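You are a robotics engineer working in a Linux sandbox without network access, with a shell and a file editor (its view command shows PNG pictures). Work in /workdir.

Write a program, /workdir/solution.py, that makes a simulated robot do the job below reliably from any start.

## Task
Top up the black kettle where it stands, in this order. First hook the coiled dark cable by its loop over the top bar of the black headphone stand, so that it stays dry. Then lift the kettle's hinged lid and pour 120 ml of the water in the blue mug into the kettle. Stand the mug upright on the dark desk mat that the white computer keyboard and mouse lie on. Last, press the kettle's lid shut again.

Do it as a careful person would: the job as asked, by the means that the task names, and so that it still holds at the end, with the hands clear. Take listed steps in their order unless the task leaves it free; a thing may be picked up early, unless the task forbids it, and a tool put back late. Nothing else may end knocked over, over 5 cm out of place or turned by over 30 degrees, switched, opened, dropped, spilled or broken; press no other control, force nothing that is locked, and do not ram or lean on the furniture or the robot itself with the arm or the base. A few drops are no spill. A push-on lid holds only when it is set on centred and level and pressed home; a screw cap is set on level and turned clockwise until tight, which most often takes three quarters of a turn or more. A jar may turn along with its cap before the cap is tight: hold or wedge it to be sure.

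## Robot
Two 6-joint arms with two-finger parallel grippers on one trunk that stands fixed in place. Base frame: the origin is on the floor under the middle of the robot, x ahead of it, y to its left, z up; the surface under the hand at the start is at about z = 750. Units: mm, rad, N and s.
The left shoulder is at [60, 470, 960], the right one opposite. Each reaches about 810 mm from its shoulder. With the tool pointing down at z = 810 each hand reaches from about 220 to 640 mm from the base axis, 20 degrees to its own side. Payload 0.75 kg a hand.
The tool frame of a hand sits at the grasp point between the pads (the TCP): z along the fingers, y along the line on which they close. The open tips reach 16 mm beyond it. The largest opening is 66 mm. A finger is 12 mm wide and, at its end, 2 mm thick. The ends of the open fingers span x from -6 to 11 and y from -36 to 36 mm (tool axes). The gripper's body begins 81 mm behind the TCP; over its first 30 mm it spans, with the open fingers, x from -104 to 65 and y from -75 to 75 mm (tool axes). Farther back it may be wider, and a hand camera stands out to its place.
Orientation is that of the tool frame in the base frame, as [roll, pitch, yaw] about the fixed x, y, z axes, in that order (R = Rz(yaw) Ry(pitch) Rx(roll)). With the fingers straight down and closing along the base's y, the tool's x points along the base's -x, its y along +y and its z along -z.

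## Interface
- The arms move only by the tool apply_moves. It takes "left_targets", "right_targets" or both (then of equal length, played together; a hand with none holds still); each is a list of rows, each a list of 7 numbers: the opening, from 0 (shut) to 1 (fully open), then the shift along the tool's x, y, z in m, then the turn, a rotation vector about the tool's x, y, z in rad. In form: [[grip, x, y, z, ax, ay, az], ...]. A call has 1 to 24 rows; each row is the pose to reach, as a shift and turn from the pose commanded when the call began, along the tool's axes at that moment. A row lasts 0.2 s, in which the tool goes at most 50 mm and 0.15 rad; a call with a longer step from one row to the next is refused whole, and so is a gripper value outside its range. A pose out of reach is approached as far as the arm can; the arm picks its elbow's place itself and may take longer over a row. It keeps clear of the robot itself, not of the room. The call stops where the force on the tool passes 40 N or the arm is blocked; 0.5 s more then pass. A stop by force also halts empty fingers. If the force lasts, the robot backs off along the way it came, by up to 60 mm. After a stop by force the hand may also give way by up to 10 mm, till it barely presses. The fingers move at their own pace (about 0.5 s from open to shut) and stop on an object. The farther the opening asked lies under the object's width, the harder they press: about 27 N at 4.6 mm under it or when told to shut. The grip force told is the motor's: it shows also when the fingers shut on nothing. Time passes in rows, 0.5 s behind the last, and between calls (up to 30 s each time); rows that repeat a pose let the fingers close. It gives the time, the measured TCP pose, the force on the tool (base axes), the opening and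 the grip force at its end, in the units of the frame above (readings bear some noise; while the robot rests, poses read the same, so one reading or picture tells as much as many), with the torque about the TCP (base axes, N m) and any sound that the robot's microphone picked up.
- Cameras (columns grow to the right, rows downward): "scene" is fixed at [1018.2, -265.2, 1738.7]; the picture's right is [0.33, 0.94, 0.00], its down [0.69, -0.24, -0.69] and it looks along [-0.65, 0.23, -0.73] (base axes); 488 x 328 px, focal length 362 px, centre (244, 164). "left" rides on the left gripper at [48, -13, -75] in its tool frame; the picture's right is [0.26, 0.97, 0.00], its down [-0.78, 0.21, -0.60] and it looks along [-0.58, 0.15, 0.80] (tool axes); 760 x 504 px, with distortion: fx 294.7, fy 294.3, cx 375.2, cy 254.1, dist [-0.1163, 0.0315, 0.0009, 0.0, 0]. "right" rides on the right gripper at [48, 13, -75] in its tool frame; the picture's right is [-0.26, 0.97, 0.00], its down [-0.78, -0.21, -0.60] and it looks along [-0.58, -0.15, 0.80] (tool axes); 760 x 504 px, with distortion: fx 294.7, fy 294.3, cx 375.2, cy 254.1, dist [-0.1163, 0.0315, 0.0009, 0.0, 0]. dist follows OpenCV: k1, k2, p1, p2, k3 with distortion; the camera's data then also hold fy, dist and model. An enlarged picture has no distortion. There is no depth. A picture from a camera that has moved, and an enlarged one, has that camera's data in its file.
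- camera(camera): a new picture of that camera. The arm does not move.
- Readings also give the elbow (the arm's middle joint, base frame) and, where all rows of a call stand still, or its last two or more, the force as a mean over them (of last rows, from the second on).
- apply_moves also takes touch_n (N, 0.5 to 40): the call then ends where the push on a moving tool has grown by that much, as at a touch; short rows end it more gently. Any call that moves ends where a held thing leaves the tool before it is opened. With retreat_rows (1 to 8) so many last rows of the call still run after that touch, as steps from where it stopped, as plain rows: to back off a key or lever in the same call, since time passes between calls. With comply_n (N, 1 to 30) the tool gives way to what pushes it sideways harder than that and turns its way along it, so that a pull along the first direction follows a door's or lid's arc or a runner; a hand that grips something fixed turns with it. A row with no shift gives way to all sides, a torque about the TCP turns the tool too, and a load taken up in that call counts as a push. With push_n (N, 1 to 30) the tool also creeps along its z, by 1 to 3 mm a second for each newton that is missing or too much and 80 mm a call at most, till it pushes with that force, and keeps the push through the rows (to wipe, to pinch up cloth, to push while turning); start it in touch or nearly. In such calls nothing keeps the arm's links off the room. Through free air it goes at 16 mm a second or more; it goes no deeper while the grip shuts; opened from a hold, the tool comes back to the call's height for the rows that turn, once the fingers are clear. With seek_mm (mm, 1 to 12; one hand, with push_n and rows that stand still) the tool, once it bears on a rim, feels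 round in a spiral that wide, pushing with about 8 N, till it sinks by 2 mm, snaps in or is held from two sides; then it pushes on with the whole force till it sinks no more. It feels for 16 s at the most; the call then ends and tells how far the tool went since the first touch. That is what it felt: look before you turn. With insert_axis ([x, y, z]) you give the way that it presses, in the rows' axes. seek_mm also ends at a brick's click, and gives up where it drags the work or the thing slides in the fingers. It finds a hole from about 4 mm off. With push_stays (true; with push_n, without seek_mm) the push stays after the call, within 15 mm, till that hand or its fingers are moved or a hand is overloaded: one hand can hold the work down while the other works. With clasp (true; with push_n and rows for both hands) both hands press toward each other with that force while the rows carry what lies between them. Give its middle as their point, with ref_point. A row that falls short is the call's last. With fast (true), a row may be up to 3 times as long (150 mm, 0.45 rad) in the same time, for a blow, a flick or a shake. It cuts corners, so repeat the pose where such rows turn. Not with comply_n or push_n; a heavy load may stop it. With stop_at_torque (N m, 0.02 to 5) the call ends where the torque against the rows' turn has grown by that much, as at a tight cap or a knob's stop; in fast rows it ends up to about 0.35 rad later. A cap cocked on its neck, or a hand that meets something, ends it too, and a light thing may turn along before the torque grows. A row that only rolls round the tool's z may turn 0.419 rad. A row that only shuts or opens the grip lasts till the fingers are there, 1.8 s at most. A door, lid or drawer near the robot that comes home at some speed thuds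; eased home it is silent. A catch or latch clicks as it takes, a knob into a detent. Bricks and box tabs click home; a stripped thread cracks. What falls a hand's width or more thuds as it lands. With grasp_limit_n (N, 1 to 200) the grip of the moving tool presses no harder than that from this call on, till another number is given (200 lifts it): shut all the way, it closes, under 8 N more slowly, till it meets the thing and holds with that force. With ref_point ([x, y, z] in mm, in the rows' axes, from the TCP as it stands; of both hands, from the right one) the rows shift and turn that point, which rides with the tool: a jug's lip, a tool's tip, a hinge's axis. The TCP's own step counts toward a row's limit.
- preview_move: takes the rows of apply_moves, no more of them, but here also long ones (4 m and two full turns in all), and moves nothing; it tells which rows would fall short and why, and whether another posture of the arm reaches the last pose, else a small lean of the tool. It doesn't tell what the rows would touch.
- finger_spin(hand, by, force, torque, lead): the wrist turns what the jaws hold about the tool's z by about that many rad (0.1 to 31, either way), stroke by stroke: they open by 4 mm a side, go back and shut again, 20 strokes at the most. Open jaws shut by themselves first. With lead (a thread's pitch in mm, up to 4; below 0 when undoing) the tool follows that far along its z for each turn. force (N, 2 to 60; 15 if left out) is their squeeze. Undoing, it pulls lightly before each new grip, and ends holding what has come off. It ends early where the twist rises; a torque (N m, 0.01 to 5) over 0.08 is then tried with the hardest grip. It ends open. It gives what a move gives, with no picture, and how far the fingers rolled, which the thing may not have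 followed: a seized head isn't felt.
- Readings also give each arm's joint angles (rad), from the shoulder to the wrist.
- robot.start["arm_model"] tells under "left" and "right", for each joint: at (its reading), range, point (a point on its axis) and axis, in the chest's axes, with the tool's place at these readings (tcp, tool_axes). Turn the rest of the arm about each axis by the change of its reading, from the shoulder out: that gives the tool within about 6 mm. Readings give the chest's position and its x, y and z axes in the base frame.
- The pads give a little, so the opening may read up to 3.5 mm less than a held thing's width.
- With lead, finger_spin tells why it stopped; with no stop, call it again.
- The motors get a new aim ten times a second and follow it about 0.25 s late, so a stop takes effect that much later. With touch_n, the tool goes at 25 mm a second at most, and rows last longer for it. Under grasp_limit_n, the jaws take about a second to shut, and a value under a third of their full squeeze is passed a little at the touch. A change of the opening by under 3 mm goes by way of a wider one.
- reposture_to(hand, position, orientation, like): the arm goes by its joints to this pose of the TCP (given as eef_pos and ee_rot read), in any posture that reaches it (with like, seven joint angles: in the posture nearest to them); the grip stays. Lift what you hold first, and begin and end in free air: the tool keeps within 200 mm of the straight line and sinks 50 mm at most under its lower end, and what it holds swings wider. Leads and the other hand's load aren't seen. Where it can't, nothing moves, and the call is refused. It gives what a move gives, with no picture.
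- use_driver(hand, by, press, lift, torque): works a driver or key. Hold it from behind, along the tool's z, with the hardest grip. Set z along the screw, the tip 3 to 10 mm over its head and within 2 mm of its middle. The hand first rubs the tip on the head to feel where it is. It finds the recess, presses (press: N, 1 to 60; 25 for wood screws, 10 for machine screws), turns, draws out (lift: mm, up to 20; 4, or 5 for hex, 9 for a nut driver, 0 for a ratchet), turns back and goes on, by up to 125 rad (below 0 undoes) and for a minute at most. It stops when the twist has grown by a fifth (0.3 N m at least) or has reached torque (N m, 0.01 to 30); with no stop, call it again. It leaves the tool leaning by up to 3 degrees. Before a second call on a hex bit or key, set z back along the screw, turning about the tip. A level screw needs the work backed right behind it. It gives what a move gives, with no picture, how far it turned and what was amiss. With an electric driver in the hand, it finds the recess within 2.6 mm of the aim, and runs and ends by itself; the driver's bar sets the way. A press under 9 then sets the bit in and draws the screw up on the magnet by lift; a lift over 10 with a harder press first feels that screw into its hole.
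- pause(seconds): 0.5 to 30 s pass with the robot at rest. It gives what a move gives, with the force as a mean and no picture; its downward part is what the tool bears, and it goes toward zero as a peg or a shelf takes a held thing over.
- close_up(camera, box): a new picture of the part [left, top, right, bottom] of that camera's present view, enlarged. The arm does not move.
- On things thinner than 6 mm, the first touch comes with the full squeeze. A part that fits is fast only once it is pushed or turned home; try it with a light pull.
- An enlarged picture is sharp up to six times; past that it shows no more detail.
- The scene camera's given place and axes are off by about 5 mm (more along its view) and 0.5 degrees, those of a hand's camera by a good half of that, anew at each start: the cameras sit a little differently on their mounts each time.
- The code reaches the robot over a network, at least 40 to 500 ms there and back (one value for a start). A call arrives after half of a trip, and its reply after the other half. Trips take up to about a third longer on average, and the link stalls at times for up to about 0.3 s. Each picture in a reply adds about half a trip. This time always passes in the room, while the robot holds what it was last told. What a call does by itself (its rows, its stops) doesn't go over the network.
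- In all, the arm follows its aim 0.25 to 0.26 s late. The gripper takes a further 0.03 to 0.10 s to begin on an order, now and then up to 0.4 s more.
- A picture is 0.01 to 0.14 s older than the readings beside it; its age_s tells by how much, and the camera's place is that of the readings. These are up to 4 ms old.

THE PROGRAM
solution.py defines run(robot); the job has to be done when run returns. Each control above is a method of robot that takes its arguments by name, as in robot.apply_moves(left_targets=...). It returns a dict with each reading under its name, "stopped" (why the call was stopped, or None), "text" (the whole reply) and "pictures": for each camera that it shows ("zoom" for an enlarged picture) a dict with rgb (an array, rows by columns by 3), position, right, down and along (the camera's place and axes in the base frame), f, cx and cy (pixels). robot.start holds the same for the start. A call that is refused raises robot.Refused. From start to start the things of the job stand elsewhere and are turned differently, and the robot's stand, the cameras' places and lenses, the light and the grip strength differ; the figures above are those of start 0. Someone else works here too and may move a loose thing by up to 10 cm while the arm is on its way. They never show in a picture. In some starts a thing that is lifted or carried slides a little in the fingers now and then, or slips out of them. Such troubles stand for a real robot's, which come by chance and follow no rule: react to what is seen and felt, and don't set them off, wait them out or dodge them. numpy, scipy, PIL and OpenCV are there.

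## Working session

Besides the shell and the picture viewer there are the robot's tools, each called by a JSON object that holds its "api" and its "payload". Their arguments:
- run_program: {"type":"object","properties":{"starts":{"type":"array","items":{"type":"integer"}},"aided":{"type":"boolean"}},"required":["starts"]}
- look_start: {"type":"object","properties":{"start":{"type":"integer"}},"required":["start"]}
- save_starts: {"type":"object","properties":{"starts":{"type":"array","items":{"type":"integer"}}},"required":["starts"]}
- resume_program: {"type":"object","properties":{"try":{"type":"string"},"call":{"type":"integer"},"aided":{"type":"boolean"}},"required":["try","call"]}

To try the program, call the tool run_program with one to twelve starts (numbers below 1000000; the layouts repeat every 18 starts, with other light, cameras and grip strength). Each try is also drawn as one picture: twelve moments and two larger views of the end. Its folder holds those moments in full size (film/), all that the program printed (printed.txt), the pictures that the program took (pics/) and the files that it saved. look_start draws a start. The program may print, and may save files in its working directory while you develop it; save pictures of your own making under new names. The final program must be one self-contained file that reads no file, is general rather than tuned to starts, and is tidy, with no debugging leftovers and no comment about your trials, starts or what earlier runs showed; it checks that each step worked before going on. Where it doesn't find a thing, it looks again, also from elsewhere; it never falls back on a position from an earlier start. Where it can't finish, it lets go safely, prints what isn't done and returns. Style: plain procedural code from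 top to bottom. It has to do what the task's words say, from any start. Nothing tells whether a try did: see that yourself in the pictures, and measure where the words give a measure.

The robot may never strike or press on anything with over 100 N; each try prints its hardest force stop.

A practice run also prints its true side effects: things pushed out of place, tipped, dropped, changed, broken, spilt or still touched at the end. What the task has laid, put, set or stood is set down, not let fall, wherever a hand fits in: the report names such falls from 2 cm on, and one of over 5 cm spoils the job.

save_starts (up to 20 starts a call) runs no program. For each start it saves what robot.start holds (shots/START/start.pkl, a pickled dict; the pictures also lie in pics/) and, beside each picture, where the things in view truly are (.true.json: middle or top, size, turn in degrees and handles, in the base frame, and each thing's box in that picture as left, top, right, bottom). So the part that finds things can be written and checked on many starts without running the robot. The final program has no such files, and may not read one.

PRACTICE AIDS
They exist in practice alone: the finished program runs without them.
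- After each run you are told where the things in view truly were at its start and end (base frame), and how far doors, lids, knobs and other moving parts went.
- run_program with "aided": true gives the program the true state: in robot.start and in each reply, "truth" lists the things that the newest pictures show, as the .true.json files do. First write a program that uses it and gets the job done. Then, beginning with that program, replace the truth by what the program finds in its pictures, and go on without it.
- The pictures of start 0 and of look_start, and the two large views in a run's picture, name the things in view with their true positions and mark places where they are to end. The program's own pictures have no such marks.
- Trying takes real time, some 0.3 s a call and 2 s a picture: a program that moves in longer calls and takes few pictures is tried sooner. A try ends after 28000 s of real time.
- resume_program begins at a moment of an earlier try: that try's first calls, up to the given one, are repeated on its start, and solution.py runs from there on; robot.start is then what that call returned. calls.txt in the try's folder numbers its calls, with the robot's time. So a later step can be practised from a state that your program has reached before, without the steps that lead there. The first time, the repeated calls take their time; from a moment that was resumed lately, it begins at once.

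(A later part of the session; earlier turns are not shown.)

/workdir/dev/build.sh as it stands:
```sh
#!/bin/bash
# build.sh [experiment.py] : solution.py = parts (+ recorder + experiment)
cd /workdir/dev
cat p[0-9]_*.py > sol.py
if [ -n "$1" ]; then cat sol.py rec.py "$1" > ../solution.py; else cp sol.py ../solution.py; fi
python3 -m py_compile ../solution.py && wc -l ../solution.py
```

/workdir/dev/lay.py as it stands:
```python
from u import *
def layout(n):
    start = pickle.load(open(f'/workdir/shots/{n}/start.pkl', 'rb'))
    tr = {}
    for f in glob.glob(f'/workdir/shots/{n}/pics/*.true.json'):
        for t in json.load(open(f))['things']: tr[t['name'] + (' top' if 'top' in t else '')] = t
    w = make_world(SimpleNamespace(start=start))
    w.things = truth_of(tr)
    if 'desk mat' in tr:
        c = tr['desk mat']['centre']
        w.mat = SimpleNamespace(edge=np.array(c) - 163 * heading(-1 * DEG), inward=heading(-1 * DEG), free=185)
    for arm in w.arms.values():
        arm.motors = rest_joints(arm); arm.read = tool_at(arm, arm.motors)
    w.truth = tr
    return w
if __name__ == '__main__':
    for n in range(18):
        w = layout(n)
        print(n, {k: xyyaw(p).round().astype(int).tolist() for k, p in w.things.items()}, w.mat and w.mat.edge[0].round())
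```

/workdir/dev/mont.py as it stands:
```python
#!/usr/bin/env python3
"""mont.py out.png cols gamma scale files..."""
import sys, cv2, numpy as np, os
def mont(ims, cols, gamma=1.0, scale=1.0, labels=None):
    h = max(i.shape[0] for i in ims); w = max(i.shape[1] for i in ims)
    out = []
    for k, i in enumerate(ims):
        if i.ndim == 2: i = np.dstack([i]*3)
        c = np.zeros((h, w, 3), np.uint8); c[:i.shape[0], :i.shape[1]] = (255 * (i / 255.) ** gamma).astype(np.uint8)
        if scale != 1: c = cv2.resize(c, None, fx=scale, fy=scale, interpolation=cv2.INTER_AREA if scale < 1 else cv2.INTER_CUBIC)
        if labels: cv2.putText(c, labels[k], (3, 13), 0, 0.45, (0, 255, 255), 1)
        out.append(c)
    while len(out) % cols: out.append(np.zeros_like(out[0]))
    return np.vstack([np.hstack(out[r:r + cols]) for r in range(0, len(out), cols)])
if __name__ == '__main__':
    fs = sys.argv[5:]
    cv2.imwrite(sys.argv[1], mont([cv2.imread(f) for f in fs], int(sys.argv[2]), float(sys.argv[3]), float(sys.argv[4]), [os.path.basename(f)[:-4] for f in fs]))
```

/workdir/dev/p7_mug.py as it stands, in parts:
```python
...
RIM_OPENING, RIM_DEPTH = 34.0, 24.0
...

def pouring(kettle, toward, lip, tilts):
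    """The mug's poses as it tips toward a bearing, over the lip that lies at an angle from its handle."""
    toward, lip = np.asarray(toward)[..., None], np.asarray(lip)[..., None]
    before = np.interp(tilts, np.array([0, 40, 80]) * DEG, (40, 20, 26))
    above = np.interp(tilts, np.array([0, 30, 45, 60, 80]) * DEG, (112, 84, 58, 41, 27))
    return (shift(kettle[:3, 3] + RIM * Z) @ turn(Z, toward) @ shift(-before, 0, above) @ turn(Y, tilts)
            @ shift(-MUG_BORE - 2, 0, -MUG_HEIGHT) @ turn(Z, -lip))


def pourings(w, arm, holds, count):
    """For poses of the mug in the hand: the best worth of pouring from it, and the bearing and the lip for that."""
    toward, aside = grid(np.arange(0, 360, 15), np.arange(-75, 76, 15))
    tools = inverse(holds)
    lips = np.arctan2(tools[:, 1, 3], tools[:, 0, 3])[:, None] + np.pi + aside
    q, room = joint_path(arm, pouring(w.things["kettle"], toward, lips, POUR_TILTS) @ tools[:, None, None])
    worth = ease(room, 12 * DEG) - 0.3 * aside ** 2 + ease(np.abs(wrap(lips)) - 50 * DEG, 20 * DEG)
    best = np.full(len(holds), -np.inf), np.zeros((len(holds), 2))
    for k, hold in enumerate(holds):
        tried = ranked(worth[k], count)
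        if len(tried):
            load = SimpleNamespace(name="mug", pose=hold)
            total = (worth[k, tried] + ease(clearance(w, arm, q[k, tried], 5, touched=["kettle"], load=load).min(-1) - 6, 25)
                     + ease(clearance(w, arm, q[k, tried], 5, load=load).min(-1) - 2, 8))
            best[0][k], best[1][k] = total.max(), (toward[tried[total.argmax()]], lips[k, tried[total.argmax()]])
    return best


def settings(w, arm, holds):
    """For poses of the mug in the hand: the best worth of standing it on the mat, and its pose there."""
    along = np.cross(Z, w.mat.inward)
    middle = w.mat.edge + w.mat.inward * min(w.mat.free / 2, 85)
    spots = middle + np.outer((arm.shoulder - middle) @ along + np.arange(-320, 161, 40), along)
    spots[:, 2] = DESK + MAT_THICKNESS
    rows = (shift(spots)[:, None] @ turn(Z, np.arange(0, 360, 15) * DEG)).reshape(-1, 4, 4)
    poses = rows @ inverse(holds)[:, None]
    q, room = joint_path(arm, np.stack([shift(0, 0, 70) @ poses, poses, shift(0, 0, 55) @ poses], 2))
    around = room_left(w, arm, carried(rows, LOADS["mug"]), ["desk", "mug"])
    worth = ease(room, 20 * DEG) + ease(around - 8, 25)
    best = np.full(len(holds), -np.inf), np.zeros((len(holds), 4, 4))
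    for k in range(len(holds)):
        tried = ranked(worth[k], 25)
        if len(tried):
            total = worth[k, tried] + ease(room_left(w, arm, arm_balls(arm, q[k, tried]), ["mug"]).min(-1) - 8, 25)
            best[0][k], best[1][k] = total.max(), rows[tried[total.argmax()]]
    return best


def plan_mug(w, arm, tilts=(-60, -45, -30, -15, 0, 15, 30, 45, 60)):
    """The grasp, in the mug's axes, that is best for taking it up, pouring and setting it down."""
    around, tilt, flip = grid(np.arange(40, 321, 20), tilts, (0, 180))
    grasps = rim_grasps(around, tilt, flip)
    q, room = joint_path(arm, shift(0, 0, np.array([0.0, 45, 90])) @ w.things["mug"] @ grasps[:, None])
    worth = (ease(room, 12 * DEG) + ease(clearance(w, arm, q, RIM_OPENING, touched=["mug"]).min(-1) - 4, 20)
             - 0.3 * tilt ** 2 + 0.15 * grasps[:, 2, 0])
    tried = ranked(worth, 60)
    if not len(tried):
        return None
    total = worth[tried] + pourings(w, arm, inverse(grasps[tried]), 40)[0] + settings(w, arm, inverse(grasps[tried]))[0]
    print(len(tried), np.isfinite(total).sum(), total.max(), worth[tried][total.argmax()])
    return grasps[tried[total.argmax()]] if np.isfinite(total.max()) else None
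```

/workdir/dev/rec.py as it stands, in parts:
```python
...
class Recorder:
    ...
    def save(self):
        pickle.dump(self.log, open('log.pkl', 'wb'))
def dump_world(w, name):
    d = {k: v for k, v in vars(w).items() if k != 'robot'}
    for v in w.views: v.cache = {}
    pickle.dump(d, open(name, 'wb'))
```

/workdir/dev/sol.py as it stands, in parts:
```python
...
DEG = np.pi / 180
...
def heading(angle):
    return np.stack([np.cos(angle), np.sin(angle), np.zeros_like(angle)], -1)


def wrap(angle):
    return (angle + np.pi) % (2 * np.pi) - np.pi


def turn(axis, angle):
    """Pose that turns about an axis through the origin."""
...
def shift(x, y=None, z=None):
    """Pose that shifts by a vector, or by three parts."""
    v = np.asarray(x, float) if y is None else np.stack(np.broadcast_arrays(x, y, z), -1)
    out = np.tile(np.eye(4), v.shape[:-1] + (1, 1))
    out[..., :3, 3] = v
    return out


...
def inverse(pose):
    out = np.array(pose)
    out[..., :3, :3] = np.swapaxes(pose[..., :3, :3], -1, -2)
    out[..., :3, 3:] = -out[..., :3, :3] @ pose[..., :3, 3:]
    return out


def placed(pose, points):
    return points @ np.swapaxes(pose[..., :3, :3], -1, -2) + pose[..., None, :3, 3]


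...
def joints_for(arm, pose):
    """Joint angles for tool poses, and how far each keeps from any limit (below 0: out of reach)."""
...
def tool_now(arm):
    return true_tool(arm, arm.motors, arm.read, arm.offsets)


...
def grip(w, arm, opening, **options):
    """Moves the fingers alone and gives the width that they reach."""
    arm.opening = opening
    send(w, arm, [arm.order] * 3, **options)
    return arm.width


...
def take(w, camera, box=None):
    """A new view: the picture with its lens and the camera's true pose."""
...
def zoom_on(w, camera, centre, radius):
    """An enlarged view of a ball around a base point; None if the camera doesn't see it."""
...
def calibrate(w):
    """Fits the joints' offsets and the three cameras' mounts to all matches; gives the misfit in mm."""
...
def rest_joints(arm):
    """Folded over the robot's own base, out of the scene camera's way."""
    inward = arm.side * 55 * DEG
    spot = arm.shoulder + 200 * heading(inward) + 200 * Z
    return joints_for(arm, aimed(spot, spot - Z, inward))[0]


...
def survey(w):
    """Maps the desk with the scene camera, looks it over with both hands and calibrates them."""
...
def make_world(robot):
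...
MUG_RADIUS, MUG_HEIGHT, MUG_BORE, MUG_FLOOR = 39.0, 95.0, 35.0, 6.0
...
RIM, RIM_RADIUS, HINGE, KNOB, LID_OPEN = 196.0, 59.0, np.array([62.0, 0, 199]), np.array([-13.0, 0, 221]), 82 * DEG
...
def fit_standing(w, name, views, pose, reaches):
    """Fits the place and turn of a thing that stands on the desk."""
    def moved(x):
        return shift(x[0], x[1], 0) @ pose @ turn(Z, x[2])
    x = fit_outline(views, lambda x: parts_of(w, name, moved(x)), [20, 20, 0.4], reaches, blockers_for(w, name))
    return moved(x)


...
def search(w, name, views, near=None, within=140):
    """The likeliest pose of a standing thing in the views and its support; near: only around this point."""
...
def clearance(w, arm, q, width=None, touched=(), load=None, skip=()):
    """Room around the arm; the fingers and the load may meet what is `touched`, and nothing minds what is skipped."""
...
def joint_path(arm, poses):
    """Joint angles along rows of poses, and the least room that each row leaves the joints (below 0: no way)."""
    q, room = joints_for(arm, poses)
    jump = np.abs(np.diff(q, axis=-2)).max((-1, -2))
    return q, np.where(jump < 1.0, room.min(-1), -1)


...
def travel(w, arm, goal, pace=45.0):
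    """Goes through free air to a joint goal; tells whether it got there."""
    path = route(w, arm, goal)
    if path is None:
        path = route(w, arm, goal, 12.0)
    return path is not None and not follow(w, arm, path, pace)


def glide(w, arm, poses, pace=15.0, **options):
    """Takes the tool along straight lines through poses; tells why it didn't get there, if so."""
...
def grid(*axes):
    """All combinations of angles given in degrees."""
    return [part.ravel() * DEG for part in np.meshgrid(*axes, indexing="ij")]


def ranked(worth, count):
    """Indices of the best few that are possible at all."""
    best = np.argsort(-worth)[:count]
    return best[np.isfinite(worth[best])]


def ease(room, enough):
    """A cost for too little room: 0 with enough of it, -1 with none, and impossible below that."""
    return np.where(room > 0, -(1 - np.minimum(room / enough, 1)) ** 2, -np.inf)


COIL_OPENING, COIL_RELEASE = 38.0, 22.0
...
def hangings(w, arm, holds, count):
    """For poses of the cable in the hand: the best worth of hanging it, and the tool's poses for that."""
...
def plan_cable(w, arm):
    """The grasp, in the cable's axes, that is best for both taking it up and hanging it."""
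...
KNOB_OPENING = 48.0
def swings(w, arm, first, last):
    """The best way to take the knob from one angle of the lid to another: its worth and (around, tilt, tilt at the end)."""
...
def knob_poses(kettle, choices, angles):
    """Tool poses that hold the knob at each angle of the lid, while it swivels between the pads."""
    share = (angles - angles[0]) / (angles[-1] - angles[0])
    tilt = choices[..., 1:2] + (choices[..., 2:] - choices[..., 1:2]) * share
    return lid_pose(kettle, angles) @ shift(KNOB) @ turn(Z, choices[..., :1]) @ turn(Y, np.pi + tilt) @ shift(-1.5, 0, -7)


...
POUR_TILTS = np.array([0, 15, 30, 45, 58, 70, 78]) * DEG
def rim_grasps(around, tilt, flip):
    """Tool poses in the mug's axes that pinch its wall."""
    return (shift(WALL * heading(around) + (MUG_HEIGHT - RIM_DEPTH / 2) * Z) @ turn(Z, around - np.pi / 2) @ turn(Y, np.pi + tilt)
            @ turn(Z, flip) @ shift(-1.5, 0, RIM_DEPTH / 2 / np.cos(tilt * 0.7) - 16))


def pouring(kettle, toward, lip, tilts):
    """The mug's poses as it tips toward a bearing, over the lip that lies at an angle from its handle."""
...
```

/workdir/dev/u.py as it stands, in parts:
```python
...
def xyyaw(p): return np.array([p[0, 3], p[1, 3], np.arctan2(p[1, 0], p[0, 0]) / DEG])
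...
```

```bash
cd /workdir/dev; cat > t12.py <<'E'
from lay import *
def explore(w, arm, higher, off, tilts, asides, handle=False):
    res = {}
    toward, aside = grid(np.arange(0, 360, 10), asides)
    for t in tilts:
        best = (-99,)
        for flip in (0, np.pi):
            for around in (70 * DEG, -70 * DEG, 120 * DEG, -120 * DEG):
                g = rim_grasps(np.array(around), np.array(t * DEG * (1 if flip else -1)), np.array(flip))
                lips = around + np.pi + aside
                K = w.things['kettle']
                poses = shift(off * -K[:3, 0] + higher * Z) @ pouring(K, toward, lips, POUR_TILTS) @ g
                q, room = joint_path(arm, poses)
                ok = np.flatnonzero((room > 0) & (np.abs(wrap(lips)) > 45 * DEG))
                if not len(ok): continue
                load = SimpleNamespace(name='mug', pose=inverse(g))
                c = np.minimum(clearance(w, arm, q[ok], 5, touched=['kettle'], load=load).min(-1), 30)
                c2 = clearance(w, arm, q[ok], 5, load=load).min(-1)
                s = np.minimum.reduce([c, room[ok] / DEG * 3, c2 * 4]) - 0.01 * np.abs(aside[ok] / DEG)
                k = s.argmax()
                best = max(best, (round(s[k]), round(aside[ok][k] / DEG), round(toward[ok][k] / DEG)))
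        res[round(np.arcsin(g[2, 0]) / DEG)] = best
    return ' '.join(f'{k}:{v}' for k, v in res.items() if v[0] > -5)
for n in (0, 17, 5, 7, 10, 12):
    w = layout(n); w.lid = LID_OPEN
    for hand, higher, off in (('left', 0, 0), ('left', 0, 15), ('left', 40, 15), ('left', 80, 15), ('right', 0, 10)):
        print(n, hand, higher, off, explore(w, w.arms[hand], higher, off, (-70, -55, -40, -20, 0, 20, 40, 55, 65), np.arange(-120, 121, 15)))
E
python3 t12.py
```

```text
0 left 0 0 
0 left 0 15 
0 left 40 15 70:(12, -30, 30) 40:(-1, -15, 220) -65:(11, -30, 30)
0 left 80 15 70:(30, -15, 30) 55:(23, -15, 20) -55:(29, -15, 20) -65:(30, -15, 30)
0 right 0 10 70:(30, 0, 160) 55:(30, 0, 180) 40:(26, 120, 150) 20:(14, 60, 170) -20:(20, 30, 170) -40:(20, -15, 160) -55:(29, 120, 150) -65:(30, 15, 30)
17 left 0 0 70:(3, -60, 20) -65:(2, -60, 20)
17 left 0 15 70:(4, -60, 20) 20:(2, -15, 220)
17 left 40 15 70:(26, -45, 20) 55:(21, -45, 20) 40:(7, -30, 20) -40:(6, -30, 20) -55:(22, -45, 20) -65:(25, -45, 20)
17 left 80 15 70:(30, -30, 10) 55:(30, 15, 200) 40:(17, -15, 20) -40:(30, -15, 20) -55:(30, -15, 10) -65:(30, -15, 30)
17 right 0 10 70:(30, 30, 50) 55:(30, 15, 30) 40:(29, 120, 160) 20:(16, 45, 160) 0:(8, 90, 180) -20:(23, 15, 180) -40:(29, 120, 170) -55:(30, 15, 30) -65:(30, 45, 50)
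5 left 0 0 70:(23, 60, 220) 55:(1, -15, 170) -55:(2, 60, 230) -65:(19, 60, 220)
5 left 0 15 70:(26, 0, 180) 55:(15, -15, 170) -55:(10, 60, 230) -65:(21, 60, 230)
5 left 40 15 70:(30, 0, 180) 55:(30, 45, 220) 40:(4, 30, 220) -40:(8, -105, 230) -55:(28, -105, 230) -65:(30, 30, 210)
5 left 80 15 70:(30, 30, 210) 55:(30, 30, 220) 40:(27, -120, 230) -40:(29, 15, 220) -55:(30, 15, 210) -65:(30, 15, 230)
5 right 0 10 70:(28, 0, 180) 55:(16, 15, 190) -55:(8, -30, 150) -65:(22, -60, 130)
7 left 0 0 70:(15, 60, 230) -65:(11, 60, 230)
7 left 0 15 70:(18, 45, 220) -55:(1, 15, 210) -65:(14, 45, 220)
7 left 40 15 70:(30, 0, 190) 55:(25, 45, 230) 40:(1, 30, 230) -40:(1, 30, 230) -55:(26, 45, 230) -65:(30, 45, 230)
7 left 80 15 70:(30, 30, 220) 55:(30, 30, 230) 40:(18, 15, 230) -40:(28, 15, 230) -55:(30, 15, 220) -65:(30, 15, 220)
7 right 0 10 70:(22, -45, 140) 55:(8, -45, 140) -40:(1, 0, 160) -55:(7, -30, 150) -65:(20, -45, 140)
10 left 0 0 70:(14, 45, 200) -55:(1, -90, 220) -65:(10, 30, 190)
10 left 0 15 70:(18, 60, 220) 55:(4, 60, 220) -55:(6, 60, 220) -65:(15, 60, 220)
10 left 40 15 70:(30, 0, 180) 55:(23, 45, 220) 40:(2, -105, 220) 20:(1, -30, 230) -40:(1, 30, 230) -55:(24, 45, 220) -65:(30, 45, 210)
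10 left 80 15 70:(30, 0, 180) 55:(30, 15, 200) 40:(26, -120, 220) -40:(28, 15, 230) -55:(30, 15, 200) -65:(30, 15, 220)
10 right 0 10 70:(30, 0, 180) 55:(30, 0, 190) 40:(9, -75, 130) -20:(6, 45, 190) -40:(6, -75, 130) -55:(24, -75, 120) -65:(29, -75, 110)
12 left 0 0 70:(19, 0, 70) 55:(15, 15, 70) -40:(3, 15, 50) -55:(11, -30, 30) -65:(7, -60, 340)
12 left 0 15 70:(18, 15, 80) 55:(18, 15, 70) 40:(4, -45, 20) -40:(4, -45, 20) -55:(5, -30, 20) -65:(12, -60, 340)
12 left 40 15 70:(30, 30, 70) 55:(30, 30, 80) 40:(13, -30, 20) -40:(16, 45, 60) -55:(20, -15, 20) -65:(30, -45, 350)
12 left 80 15 70:(30, 30, 70) 55:(30, -30, 0) 40:(30, -30, 10) -40:(30, -15, 10) -55:(30, 0, 20) -65:(30, -15, 10)
12 right 0 10 70:(30, 0, 80) 55:(30, 0, 90) 40:(30, 0, 110) 20:(25, 15, 130) 0:(20, -15, 320) -20:(25, 15, 130) -40:(30, 0, 340) -55:(30, 0, 90) -65:(30, 0, 80)
```

```bash
cd /workdir/dev; python3 - <<'E'
s=open('p7_mug.py').read()
s=s.replace('''def pouring(kettle, toward, lip, tilts):
    """The mug's poses as it tips toward a bearing, over the lip that lies at an angle from its handle."""
    toward, lip = np.asarray(toward)[..., None], np.asarray(lip)[..., None]
    before = np.interp(tilts, np.array([0, 40, 80]) * DEG, (40, 20, 26))
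    above = np.interp(tilts, np.array([0, 30, 45, 60, 80]) * DEG, (112, 84, 58, 41, 27))
    return (shift(kettle[:3, 3] + RIM * Z) @ turn(Z, toward) @ shift(-before, 0, above) @ turn(Y, tilts)
            @ shift(-MUG_BORE - 2, 0, -MUG_HEIGHT) @ turn(Z, -lip))
''','''def pouring(kettle, choices, tilts):
    """The mug's poses as it tips; a choice is the bearing, the lip's angle from the handle and the lip's least height."""
    toward, lip, least = np.moveaxis(np.asarray(choices)[..., None], -2, 0)
    before = np.interp(tilts, np.array([0, 40, 80]) * DEG, (35, 16, 18))
    above = np.maximum(np.interp(tilts, np.array([0, 30, 45, 60, 80]) * DEG, (115, 88, 62, 44, 30)), least)
    return (shift(placed(kettle, np.array([[-10, 0, RIM]]))[0]) @ turn(Z, toward) @ shift(-before, 0, above) @ turn(Y, tilts)
            @ shift(-MUG_BORE - 2, 0, -MUG_HEIGHT) @ turn(Z, -lip))
''')
a=s.index('def pourings'); b=s.index('def settings')
s=s[:a]+'''def pourings(w, arm, holds, count):
    """For poses of the mug in the hand: the best worth of pouring from it, and the choice for that."""
    toward, aside, least = grid(np.arange(0, 360, 10), np.arange(-60, 61, 15), np.array([30, 55, 80, 105]) / DEG)
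    best = np.full(len(holds), -np.inf), np.zeros((len(holds), 3))
    for k, (hold, tool) in enumerate(zip(holds, inverse(holds))):
        choices = np.column_stack([toward, wrap(np.arctan2(tool[1, 3], tool[0, 3]) + np.pi + aside), least])
        q, room = joint_path(arm, pouring(w.things["kettle"], choices, POUR_TILTS) @ tool)
        worth = ease(room, 12 * DEG) - 0.4 * aside ** 2 - (least / 130) ** 2 + ease(np.abs(choices[:, 1]) - 45 * DEG, 20 * DEG)
        tried = ranked(worth, count)
        if len(tried):
            load = SimpleNamespace(name="mug", pose=hold)
            total = (worth[tried] + 1.5 * ease(clearance(w, arm, q[tried], 5, touched=["kettle"], load=load).min(-1) - 6, 25)
                     + ease(clearance(w, arm, q[tried], 5, load=load).min(-1) - 2, 10))
            best[0][k], best[1][k] = total.max(), choices[tried[total.argmax()]]
    return best


'''+s[b:]
a=s.index('def plan_mug')
s=s[:a]+'''def plan_mug(w, arm, tilts=(30, 40, 50, 60)):
    """The grasp, in the mug's axes, that is best for taking it up, pouring and setting it down."""
    around, tilt, flip = grid(np.arange(40, 321, 20), tilts, (0, 180))
    grasps = rim_grasps(around, -tilt * np.cos(flip), flip)
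    q, room = joint_path(arm, shift(0, 0, np.array([0.0, 45, 90])) @ w.things["mug"] @ grasps[:, None])
    worth = ease(room, 12 * DEG) + ease(clearance(w, arm, q, RIM_OPENING, touched=["mug"]).min(-1) - 4, 20) - 0.2 * tilt ** 2
    tried = ranked(worth, 100)
    if not len(tried):
        return None
    total = worth[tried] + pourings(w, arm, inverse(grasps[tried]), 150)[0] + settings(w, arm, inverse(grasps[tried]))[0]
    print(len(tried), np.isfinite(total).sum(), total.max(), worth[tried][total.argmax()])
    return grasps[tried[total.argmax()]] if np.isfinite(total.max()) else None


'''
open('p7_mug.py','w').write(s)
E
./build.sh; cat > t10.py <<'E'
from lay import *
for n in range(18):
    w = layout(n)
    w.lid = LID_OPEN; arm = w.arms['left']; t = time.time()
    g = plan_mug(w, arm)
    if g is None: print(n, 'NONE'); continue
    worth, c = pourings(w, arm, inverse(g)[None], 200)
    s, p = settings(w, arm, inverse(g)[None])
    print(n, round(time.time() - t, 1), 'grasp az', round(np.arctan2(g[1,3], g[0,3]) / DEG), 'up', round(np.arcsin(g[2, 0]) / DEG), 'pour', worth, c[0] / [DEG, DEG, 1], 'aside', round(wrap(c[0, 1] - np.pi - np.arctan2(g[1,3], g[0,3])) / DEG), 'set', s, xyyaw(p[0]))
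E
python3 t10.py | grep -v '^[0-9]* [0-9]* -'
```

```text
1139 ../solution.py
0 7.0 grasp az -40 up -50 pour [-0.73] [ 30.   124.89 105.  ] aside -15 set [-0.] [643.48 619.84 -90.  ]
1 7.5 grasp az -40 up -50 pour [-0.05] [210.   140.11  30.  ] aside 0 set [-0.] [ 594.37  620.7  -135.  ]
2 8.7 grasp az 100 up -30 pour [-0.05] [ 10.   -80.42  30.  ] aside 0 set [-0.] [ 644.36  619.82 -165.  ]
3 11.4 grasp az 39 up -40 pour [-0.1] [  50.   -140.62   30.  ] aside 0 set [-0.] [ 643.48  619.84 -165.  ]
4 10.2 grasp az 41 up -40 pour [-0.05] [ 210.   -139.38   30.  ] aside 0 set [-0.] [585.12 140.79  60.  ]
5 8.5 grasp az 59 up -60 pour [-0.49] [210.   -91.36  80.  ] aside 30 set [-0.] [635.63 219.92  45.  ]
6 12.1 grasp az 59 up -60 pour [-0.36] [210.   -91.36  55.  ] aside 30 set [-0.] [584.77 220.8   45.  ]
7 8.4 grasp az -41 up -60 pour [-0.49] [210.   168.64  80.  ] aside 30 set [-0.] [642.61 619.85 180.  ]
8 5.1 grasp az 100 up -50 pour [-0.05] [220.   -79.89  30.  ] aside 0 set [-0.] [642.09 539.85  45.  ]
9 10.2 grasp az -100 up -30 pour [-0.05] [210.    80.42  30.  ] aside 0 set [-0.] [592.63 620.73 -60.  ]
10 7.5 grasp az -141 up -60 pour [-0.51] [200.    68.64  80.  ] aside 30 set [-0.] [593.5  620.71 -60.  ]
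11 4.4 grasp az -100 up -50 pour [-0.1] [200.    80.11  30.  ] aside 0 set [-0.] [594.37 620.7  -75.  ]
12 9.2 grasp az -80 up -50 pour [-0.56] [40.   84.89 80.  ] aside -15 set [-0.] [594.37 620.7  -60.  ]
13 8.6 grasp az 100 up -30 pour [-0.06] [ 50.   -80.42  30.  ] aside 0 set [-0.] [ 642.61  619.85 -165.  ]
14 11.4 grasp az -41 up -60 pour [-0.45] [ 210.   -176.36   55.  ] aside 45 set [-0.] [ 592.63  620.73 -150.  ]
15 10.6 grasp az -80 up -30 pour [-0.09] [200.    85.42  30.  ] aside -15 set [-0.] [ 592.63  620.73 -105.  ]
16 10.7 grasp az 40 up -50 pour [-0.42] [ 200.   -109.89   55.  ] aside 30 set [-0.] [592.63 620.73 135.  ]
17 9.9 grasp az 59 up -40 pour [-0.69] [  20.   -135.62  105.  ] aside -15 set [-0.] [593.5  620.71 -90.  ]
```

```bash
cd /workdir/dev; sed -i 's/rim_grasps(around, -tilt \* np.cos(flip), flip)/rim_grasps(around, tilt * np.cos(flip), flip)/' p7_mug.py; ./build.sh; python3 t10.py | grep -v '^[0-9]* [0-9]* -'
cat >> rec.py <<'E'
def truth_pose(robot, name):
    key = {'cable': 'coiled cable', 'stand': 'headphone stand top', 'lid': 'kettle lid'}.get(name, name)
    t = robot.truth.get(key)
    return {k: v for k, v in t.items() if k in ('centre', 'top', 'yaw', 'tilt', 'now', 'foot_top_z', 'pivot') or k not in ('name', 'size', 'box', 'handles', 'moves', 'axis', 'shut_open')} if t else None
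def status(w, arm, label, *names):
    r = w.robot.last; h = arm.hand
    print(f'[{len(w.robot.log) - 1}]', label, 't', r.get('time'), 'tcp', tool_now(arm)[:3, 3], 'F', r.get(h + '_force'), 'T', r.get(h + '_wrist_torque'), 'w', arm.width, r.get(h + '_finger_force'), *[truth_pose(w.robot, n) for n in names])
def checkpoint(w, name):
    print('CHECKPOINT', name, 'call', len(w.robot.log) - 1)
    w.truth = w.robot.truth
    dump_world(w, name + '.pkl')
def restore(robot, path):
    w = SimpleNamespace(**pickle.load(open(path, 'rb'))); w.robot = robot
    robot.truth.update({k: v for k, v in w.truth.items() if k not in robot.truth})
    return w
def xyyaw(p): return np.array([p[0, 3], p[1, 3], np.arctan2(p[1, 0], p[0, 0]) / DEG])
E
cat > e2.py <<'E'
def run(robot):
    robot = Recorder(robot)
    try:
        w = make_world(robot)
        survey(w)
        c = robot.truth['desk mat']['centre']
        w.mat = SimpleNamespace(edge=np.array(c) - 163 * heading(-1 * DEG), inward=heading(-1 * DEG), free=185)
        print('misfit', calibrate(w))
        for name in ('kettle', 'mug', 'stand', 'cable'):
            w.things[name], s = search(w, name, w.views)
            print(name, xyyaw(w.things[name]), s)
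        checkpoint(w, 'surveyed')
        L, R = w.arms['left'], w.arms['right']
        # cable
        g = plan_cable(w, R)
        pose = w.things['cable'] @ g
        R.opening = COIL_OPENING
        print(travel(w, R, joints_for(R, shift(0, 0, 70) @ pose)[0]))
        v = take(w, 'right')
        w.things['cable'] = fit_standing(w, 'cable', [v], w.things['cable'], (5, 3, 2)); print(xyyaw(w.things['cable']))
        pose = w.things['cable'] @ g
        print(glide(w, R, shift(0, 0, 25) @ pose)); status(w, R, 'over', 'cable')
        print(glide(w, R, pose, 8)); status(w, R, 'down', 'cable'); print('goal', pose[:3, 3]); take(w, 'right')
        grip(w, R, 0); status(w, R, 'shut', 'cable'); take(w, 'right')
        R.load = SimpleNamespace(name='cable', pose=inverse(g))
        print(glide(w, R, shift(0, 0, 70) @ pose)); take(w, 'right'); status(w, R, 'up', 'cable')
        worth, poses = hangings(w, R, R.load.pose[None], 300); P = poses[0]
        print(travel(w, R, joints_for(R, P[0])[0], 30)); take(w, 'right'); zoom_on(w, 'scene', P[2][:3, 3], 100); status(w, R, 'before', 'cable', 'stand')
        print(glide(w, R, P[1:3], 8)); take(w, 'right'); status(w, R, 'tip', 'cable', 'stand')
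        print(glide(w, R, P[3:], 8)); take(w, 'right'); zoom_on(w, 'scene', P[2][:3, 3], 100); status(w, R, 'on', 'cable', 'stand')
        grip(w, R, COIL_RELEASE); R.load = None; take(w, 'right'); status(w, R, 'open', 'cable')
        print(glide(w, R, P[-1] @ shift(0, 0, -60), 10)); take(w, 'right'); zoom_on(w, 'scene', P[2][:3, 3], 100); status(w, R, 'left', 'cable', 'stand')
        del w.things['cable']
        travel(w, R, rest_joints(R))
        checkpoint(w, 'hung')
        # lid
        plans = {h: swings(w, a, 0, LID_OPEN) for h, a in w.arms.items()}
        A = w.arms[max(plans, key=lambda h: plans[h][0])]; choice = plans[A.hand][1]
        angles = np.linspace(0, LID_OPEN, 9)
        P = knob_poses(w.things['kettle'], choice, angles)
        A.opening = KNOB_OPENING
        print(travel(w, A, joints_for(A, P[0] @ shift(0, 0, -50))[0])); v = take(w, A.hand)
        print(glide(w, A, P[0], 10)); take(w, A.hand); status(w, A, 'at knob', 'lid', 'kettle'); print('goal', P[0][:3, 3])
        grip(w, A, 0, grasp_limit_n=10); take(w, A.hand); status(w, A, 'shut', 'lid', 'kettle')
        checkpoint(w, 'knob')
        for k in range(1, 9):
            print(glide(w, A, P[k], 8, learn=False)); status(w, A, f'lid {angles[k] / DEG:.0f}', 'lid', 'kettle'); print('goal', P[k][:3, 3])
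            if k in (3, 6, 8): take(w, A.hand)
        grip(w, A, KNOB_OPENING, grasp_limit_n=200); status(w, A, 'open', 'lid', 'kettle')
        print(glide(w, A, P[-1] @ shift(0, 0, -50), 10)); take(w, A.hand); status(w, A, 'left', 'lid', 'kettle')
        w.lid = LID_OPEN
        travel(w, A, rest_joints(A)); take(w, 'scene'); status(w, A, 'rest', 'lid', 'kettle')
        checkpoint(w, 'opened')
    finally:
        robot.save()
E
./build.sh e2.py
```

```text
1139 ../solution.py
0 4.3 grasp az -43 up 50 pour [-0.68] [ 30.   121.91 105.  ] aside -15 set [-0.] [643.48 619.84 -90.  ]
1 4.3 grasp az 101 up 60 pour [-0.05] [240.   -79.04  30.  ] aside 0 set [-0.] [592.98 540.71  45.  ]
2 4.5 grasp az 56 up 30 pour [-0.08] [  10.   -109.44   30.  ] aside 15 set [-0.] [ 644.36  619.82 -120.  ]
3 6.8 grasp az 59 up 60 pour [-0.09] [  70.   -120.96   30.  ] aside 0 set [-0.] [ 643.48  619.84 -105.  ]
4 7.4 grasp az 63 up 50 pour [-0.16] [ 230.   -131.91   30.  ] aside -15 set [-0.] [585.12 140.79  45.  ]
5 5.2 grasp az 63 up 50 pour [-0.54] [210.   -86.91  80.  ] aside 30 set [-0.] [642.61 619.85 105.  ]
6 10.4 grasp az 101 up 60 pour [-0.12] [170.   -79.04  30.  ] aside 0 set [-0.] [589.66 500.76 -45.  ]
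7 5.3 grasp az 41 up 60 pour [-0.49] [ 210.   -109.04   80.  ] aside 30 set [-0.] [635.63 219.92  60.  ]
8 4.1 grasp az 103 up 50 pour [-0.16] [230.   -91.91  30.  ] aside -15 set [-0.] [642.09 539.85  45.  ]
9 10.1 grasp az 96 up 40 pour [-0.05] [350.   -84.17  30.  ] aside 0 set [-0.] [ 592.63  620.73 -135.  ]
10 4.6 grasp az -139 up 60 pour [-0.49] [200.    70.96  80.  ] aside 30 set [-0.] [593.5  620.71 -60.  ]
11 3.1 grasp az -39 up 60 pour [-0.17] [210.   170.96  30.  ] aside 30 set [-0.] [ 594.37  620.7  -150.  ]
12 7.7 grasp az -41 up 60 pour [-0.22] [ 70.   154.04  55.  ] aside 15 set [-0.] [594.37 620.7  -75.  ]
13 7.7 grasp az -57 up 50 pour [-0.09] [260.   123.09  30.  ] aside 0 set [-0.] [ 642.61  619.85 -150.  ]
14 8.9 grasp az -39 up 60 pour [-0.21] [170.   140.96  30.  ] aside 0 set [-0.] [ 592.63  620.73 -150.  ]
15 10.3 grasp az -41 up 60 pour [-0.05] [340.   139.04  30.  ] aside 0 set [-0.] [592.63 620.73 -75.  ]
16 13.6 grasp az 41 up 60 pour [-0.05] [ 160.   -139.04   30.  ] aside 0 set [-0.] [592.63 620.73 135.  ]
17 9.4 grasp az -44 up 40 pour [-0.68] [ 30.   120.83 105.  ] aside -15 set [-0.] [593.5  620.71 -90.  ]
1240 ../solution.py
```

{"api": "run_program", "payload": {"starts": [0], "aided": true}}

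```text
start 0: the program ran to its end; ended at 216 s after 92 calls; force stops 0; side effects: none; picture: runs/005_start0/film.png
truly, at the start (base frame, mm): coiled cable middle [379.0, -242.0, 757.0], turned -179.0 degrees; headphone stand top [398.0, -406.0, 1020.0], turned -55.0 degrees; kettle lid middle [433.0, -68.0, 949.0], turned to -0.0 degrees (shut 0.0, open 82.0); mug middle [370.0, 230.0, 797.0], turned -116.0 degrees; kettle middle [426.0, -41.0, 848.0], turned 104.0 degrees; desk mat middle [716.0, 305.0, 751.0], turned -91.0 degrees; headphone stand middle [405.0, -401.0, 890.0], turned -55.0 degrees
truly, at the end (base frame, mm): coiled cable middle [445.0, -230.0, 757.0], turned -180.0 degrees; headphone stand top [398.0, -406.0, 1020.0], turned -55.0 degrees; kettle lid middle [420.0, -20.0, 1006.0], turned to 82.0 degrees (shut 0.0, open 82.0); mug middle [370.0, 230.0, 797.0], turned -116.0 degrees; kettle middle [426.0, -41.0, 848.0], turned 104.0 degrees; desk mat middle [716.0, 305.0, 751.0], turned -91.0 degrees; headphone stand middle [405.0, -401.0, 890.0], turned -55.0 degrees
truly, parts that move: kettle lid turns from 0 (shut) to 82 (open) degrees: -0 at the start, -0 to 82 on the way, 82 at the end; kettle switch turns from 0 (shut) to 14 (open) degrees: -0 at the start, -0 to -0 on the way, 0 at the end; number pad comma key slides from 0 (shut) to 2 (open) mm: -0 at the start, -0 to -0 on the way, -0 at the end; number pad point key slides from 0 (shut) to 2 (open) mm: -0 at the start, -0 to -0 on the way, -0 at the end
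2.0, 975.0], 'pivot': [419.0, -12.0, 949.0], 'now': 27.4} {'centre': [426.0, -41.0, 848.0], 'yaw': 104.0, 'tilt': 0, 'foot_top_z': [750.0, 946.0]}
goal [ 435.22  -53.9  1010.95]
None
[80] lid 41 t 190.2 tcp [ 433.36  -44.22 1018.66] F [13.9, -14.6, -2.1] T [-0.03, 0.03, -0.36] w 23.5 7.3 {'centre': [429.0, -56.0, 984.0], 'pivot': [419.0, -11.0, 949.0], 'now': 37.5} {'centre': [426.0, -41.0, 848.0], 'yaw': 104.0, 'tilt': 0, 'foot_top_z': [750.0, 946.0]}
goal [ 432.24  -42.62 1018.66]
None
[81] lid 51 t 194.4 tcp [ 429.92  -32.01 1024.39] F [12.1, -14.4, -1.2] T [0.23, -0.1, 0.17] w 23.5 8.1 {'centre': [428.0, -50.0, 991.0], 'pivot': [419.0, -11.0, 949.0], 'now': 47.2} {'centre': [426.0, -41.0, 848.0], 'yaw': 104.0, 'tilt': 0, 'foot_top_z': [750.0, 946.0]}
goal [ 428.96  -30.17 1024.2 ]
None
[82] lid 62 t 197.2 tcp [ 426.47  -18.1  1028.15] F [10.3, -10.5, -1.9] T [0.29, 0.04, 0.04] w 23.5 8.2 {'centre': [426.0, -42.0, 998.0], 'pivot': [419.0, -11.0, 949.0], 'now': 57.7} {'centre': [426.0, -41.0, 848.0], 'yaw': 104.0, 'tilt': 0, 'foot_top_z': [750.0, 946.0]}
goal [ 425.47  -16.93 1027.36]
None
[84] lid 72 t 199.7 tcp [ 422.82   -4.74 1029.11] F [1.5, -4.7, 7.1] T [0.33, -0.01, 0.08] w 23.5 8.0 {'centre': [424.0, -33.0, 1002.0], 'pivot': [419.0, -11.0, 949.0], 'now': 67.6} {'centre': [426.0, -41.0, 848.0], 'yaw': 104.0, 'tilt': 0, 'foot_top_z': [750.0, 946.0]}
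goal [ 421.88   -3.33 1028.05]
None
[85] lid 82 t 202.1 tcp [ 418.92    9.24 1027.67] F [0.1, -1.3, 7.0] T [0.19, 0.06, 0.21] w 23.5 7.9 {'centre': [421.0, -23.0, 1006.0], 'pivot': [419.0, -11.0, 949.0], 'now': 78.0} {'centre': [426.0, -41.0, 848.0], 'yaw': 104.0, 'tilt': 0, 'foot_top_z': [750.0, 946.0]}
goal [ 418.31   10.21 1026.22]
[87] open t 204.2 tcp [ 418.71    9.35 1027.55] F [-0.7, -2.2, 0.1] T [0.1, 0.15, 0.15] w 48.5 0.1 {'centre': [420.0, -20.0, 1006.0], 'pivot': [419.0, -11.0, 949.0], 'now': 82.0} {'centre': [426.0, -41.0, 848.0], 'yaw': 104.0, 'tilt': 0, 'foot_top_z': [750.0, 946.0]}
None
[89] left t None tcp [ 407.01   56.41 1011.79] F None T None w 48.5 None {'centre': [420.0, -20.0, 1006.0], 'pivot': [419.0, -11.0, 949.0], 'now': 82.0} {'centre': [426.0, -41.0, 848.0], 'yaw': 104.0, 'tilt': 0, 'foot_top_z': [750.0, 946.0]}
[92] rest t None tcp [ 174.7   305.94 1160.64] F None T None w 48.5 None {'centre': [420.0, -20.0, 1006.0], 'pivot': [419.0, -11.0, 949.0], 'now': 82.0} {'centre': [426.0, -41.0, 848.0], 'yaw': 104.0, 'tilt': 0, 'foot_top_z': [750.0, 946.0]}
CHECKPOINT opened call 92
```

```bash
cd /workdir; cut -c1-330 runs/005_start0/printed.txt | grep -v '^None' | head -40; ls runs/005_start0/pics/*.png | tail -22
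```

```text
misfit 0.566319721091503
kettle [438.84 -67.63 104.78] 0.714727957234271
mug [ 379.07  249.91 -113.35] 0.7278249199400162
stand [ 417.06 -393.7  -145.02] 0.7274482358680407
cable [ 407.11 -237.4  -178.9 ] 0.7382709728355685
CHECKPOINT surveyed call 41
150 115 -0.16540075865132672 -0.05531724795539274
True
[ 406.81 -239.64 -178.94]
[45] over t 116.9 tcp [ 413.   -269.85  795.19] F [5.4, 2.1, 4.8] T [-0.03, 0.39, -0.03] w 38.2 0.1 {'centre': [445.0, -230.0, 757.0], 'yaw': -179.0, 'tilt': 0, 'foot_top_z': [750.0, 764.0]}
[46] down t 118.8 tcp [ 411.19 -270.05  770.17] F [-16.3, -6.8, 9.1] T [-0.23, 0.28, 0.14] w 38.0 0.8 {'centre': [445.0, -230.0, 757.0], 'yaw': -180.0, 'tilt': 0, 'foot_top_z': [750.0, 764.0]}
goal [ 412.44 -269.04  768.7 ]
[48] shut t 120.5 tcp [ 412.09 -270.83  770.19] F [-16.5, -7.9, 10.6] T [-0.09, -0.3, -0.02] w 0.1 20.0 {'centre': [445.0, -230.0, 757.0], 'yaw': -180.0, 'tilt': 0, 'foot_top_z': [750.0, 764.0]}
[51] up t None tcp [ 411.2  -269.64  833.45] F None T None w 0.1 None {'centre': [445.0, -230.0, 757.0], 'yaw': -180.0, 'tilt': 0, 'foot_top_z': [750.0, 764.0]}
True
[57] before t None tcp [ 347.99 -478.48 1035.72] F None T None w 0.1 None {'centre': [445.0, -230.0, 757.0], 'yaw': -180.0, 'tilt': 0, 'foot_top_z': [750.0, 764.0]} {'top': [398.0, -406.0, 1020.0], 'yaw': -55.0}
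[59] tip t None tcp [ 375.96 -462.36 1017.27] F None T None w 0.1 None {'centre': [445.0, -230.0, 757.0], 'yaw': -180.0, 'tilt': 0, 'foot_top_z': [750.0, 764.0]} {'top': [398.0, -406.0, 1020.0], 'yaw': -55.0}
[62] on t None tcp [ 414.93 -434.22 1005.13] F None T None w 0.1 None {'centre': [445.0, -230.0, 757.0], 'yaw': -180.0, 'tilt': 0, 'foot_top_z': [750.0, 764.0]} {'top': [398.0, -406.0, 1020.0], 'yaw': -55.0}
[64] open t None tcp [ 415.43 -433.62 1005.06] F None T None w 22.0 None {'centre': [445.0, -230.0, 757.0], 'yaw': -180.0, 'tilt': 0, 'foot_top_z': [750.0, 764.0]}
[67] left t None tcp [ 394.44 -472.28 1048.13] F None T None w 22.0 None {'centre': [445.0, -230.0, 757.0], 'yaw': -180.0, 'tilt': 0, 'foot_top_z': [750.0, 764.0]} {'top': [398.0, -406.0, 1020.0], 'yaw': -55.0}
CHECKPOINT hung call 69
True
[73] at knob t None tcp [442.31 -77.82 980.22] F None T None w 47.9 None {'centre': [433.0, -68.0, 949.0], 'pivot': [419.0, -12.0, 949.0], 'now': -0.0} {'centre': [426.0, -41.0, 848.0], 'yaw': 104.0, 'tilt': 0, 'foot_top_z': [750.0, 946.0]}
goal [441.42 -77.4  977.54]
[75] shut t None tcp [442.44 -78.63 980.59] F None T None w 23.5 None {'centre': [433.0, -68.0, 949.0], 'pivot': [419.0, -12.0, 949.0], 'now': -0.0} {'centre': [426.0, -41.0, 848.0], 'yaw': 104.0, 'tilt': 0, 'foot_top_z': [750.0, 946.0]}
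CHECKPOINT knob call 75
[76] lid 10 t 178.9 tcp [440.96 -74.48 987.16] F [18.8, -25.0, 2.9] T [0.21, 0.03, -0.09] w 23.5 8.1 {'centre': [432.0, -68.0, 954.0], 'pivot': [419.0, -12.0, 949.0], 'now': 5.5} {'centre': [426.0, -41.0, 848.0], 'yaw': 104.0, 'tilt': 0, 'foot_top_z': [750.0, 946.0]}
goal [439.88 -71.56 990.05]
[77] lid 20 t 181.5 tcp [438.74 -65.98 999.97] F [16.9, -21.1, 0.8] T [0.18, 0.12, -0.24] w 23.5 8.1 {'centre': [432.0, -66.0, 965.0], 'pivot': [419.0, -12.0, 949.0], 'now': 16.5} {'centre': [426.0, -41.0, 848.0], 'yaw': 104.0, 'tilt': 0, 'foot_top_z': [750.0, 946.0]}
goal [ 437.79  -63.65 1001.3 ]
[78] lid 31 t 185.4 tcp [ 436.09  -55.55 1010.8 ] F [15.5, -17.4, -0.3] T [0.04, 0.09, -0.34] w 23.5 8.1 {'centre': [431.0, -62.0, 975.0], 'pivot': [419.0, -12.0, 949.0], 'now': 27.4} {'centre': [426.0, -41.0, 848.0], 'yaw': 104.0, 'tilt': 0, 'foot_top_z': [750.0, 946.0]}
goal [ 435.22  -53.9  1010.95]
[80] lid 41 t 190.2 tcp [ 433.36  -44.22 1018.66] F [13.9, -14.6, -2.1] T [-0.03, 0.03, -0.36] w 23.5 7.3 {'centre': [429.0, -56.0, 984.0], 'pivot': [419.0, -11.0, 949.0], 'now': 37.5} {'centre': [426.0, -41.0, 848.0], 'yaw': 104.0, 'tilt': 0, 'foot_top_z': [750.0, 946.0]}
goal [ 432.24  -42.62 1018.66]
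[81] lid 51 t 194.4 tcp [ 429.92  -32.01 1024.39] F [12.1, -14.4, -1.2] T [0.23, -0.1, 0.17] w 23.5 8.1 {'centre': [428.0, -50.0, 991.0], 'pivot': [419.0, -11.0, 949.0], 'now': 47.2} {'centre': [426.0, -41.0, 848.0], 'yaw': 104.0, 'tilt': 0, 'foot_top_z': [750.0, 946.0]}
goal [ 428.96  -30.17 1024.2 ]
[82] lid 62 t 197.2 tcp [ 426.47  -18.1  1028.15] F [10.3, -10.5, -1.9] T [0.29, 0.04, 0.04] w 23.5 8.2 {'centre': [426.0, -42.0, 998.0], 'pivot': [419.0, -11.0, 949.0], 'now': 57.7} {'centre': [426.0, -41.0, 848.0], 'yaw': 104.0, 'tilt': 0, 'foot_top_z': [750.0, 946.0]}
goal [ 425.47  -16.93 1027.36]
[84] lid 72 t 199.7 tcp [ 422.82   -4.74 1029.11] F [1.5, -4.7, 7.1] T [0.33, -0.01, 0.08] w 23.5 8.0 {'centre': [424.0, -33.0, 1002.0], 'pivot': [419.0, -11.0, 949.0], 'now': 67.6} {'centre': [426.0, -41.0, 848.0], 'yaw': 104.0, 'tilt': 0, 'foot_top_z': [750.0, 946.0]}
goal [ 421.88   -3.33 1028.05]
runs/005_start0/pics/049_right.png
runs/005_start0/pics/052_right.png
runs/005_start0/pics/057_right.png
runs/005_start0/pics/061_right.png
runs/005_start0/pics/063_right.png
runs/005_start0/pics/065_right.png
runs/005_start0/pics/072_right.png
runs/005_start0/pics/073_zoom.png
runs/005_start0/pics/076_right.png
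runs/005_start0/pics/078_right.png
runs/005_start0/pics/079_zoom.png
runs/005_start0/pics/081_right.png
runs/005_start0/pics/083_right.png
runs/005_start0/pics/084_zoom.png
runs/005_start0/pics/090_left.png
runs/005_start0/pics/092_left.png
runs/005_start0/pics/095_left.png
runs/005_start0/pics/100_left.png
runs/005_start0/pics/105_left.png
runs/005_start0/pics/108_left.png
runs/005_start0/pics/111_left.png
runs/005_start0/pics/115_scene.png
```

View /workdir/runs/005_start0/film.png

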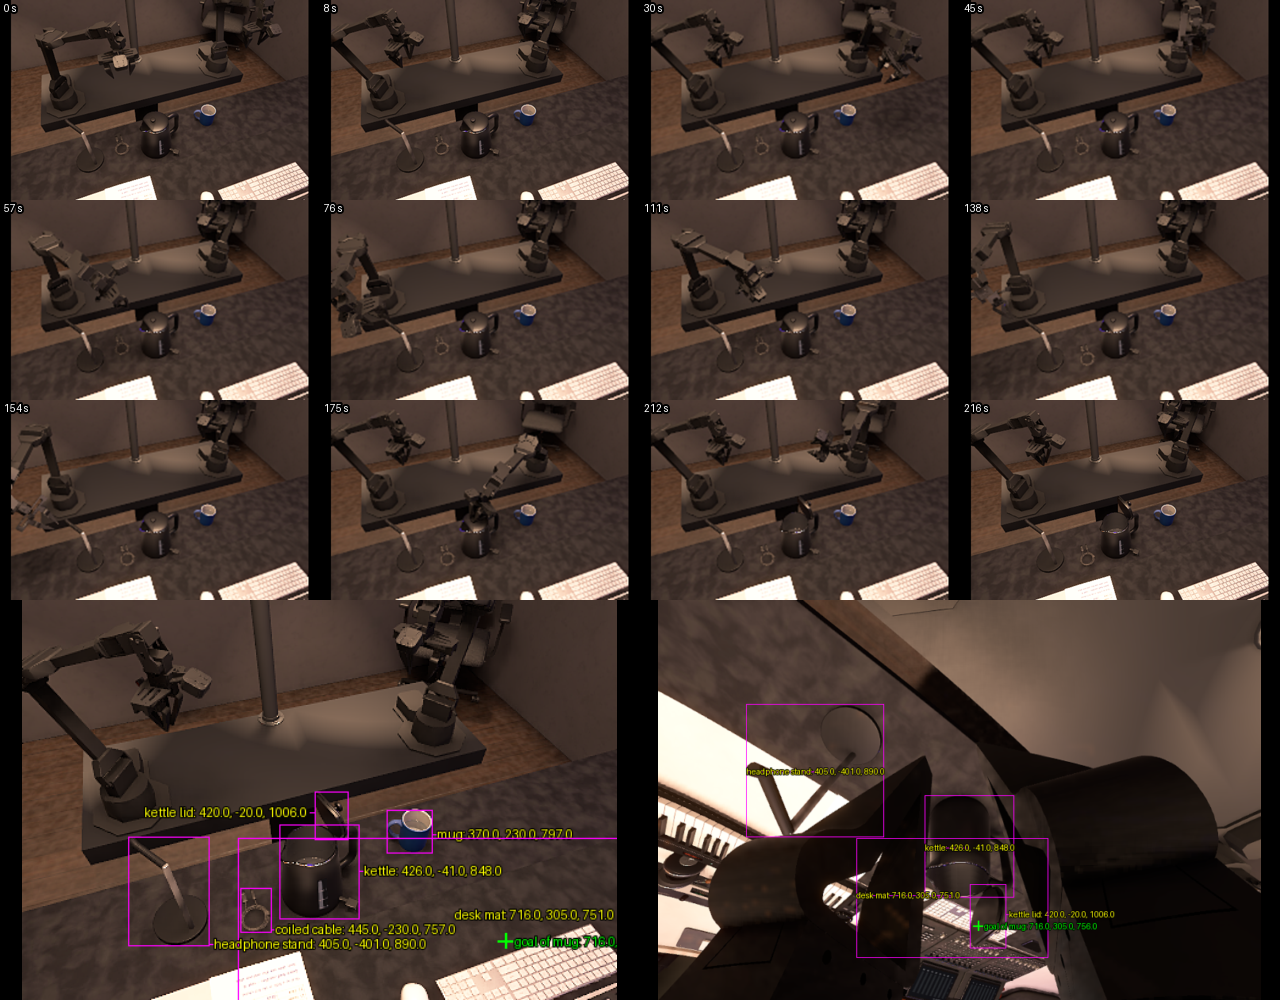

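```bash
cd /workdir; P=runs/005_start0/pics; python3 dev/mont.py pics/m.png 3 0.6 0.6 $P/057_right.png $P/061_right.png $P/063_right.png $P/072_right.png $P/076_right.png $P/078_right.png $P/090_left.png $P/095_left.png $P/111_left.png; sed -n 40,50p runs/005_start0/calls.txt | cut -c1-200
```

```text
40 85.7 s camera
41 89.6 s apply_moves
42 111.0 s apply_moves
43 114.8 s apply_moves
44 115.0 s camera
45 116.9 s apply_moves
46 118.8 s apply_moves
47 119.0 s camera
48 120.5 s apply_moves
49 120.6 s camera
50 122.9 s apply_moves
```

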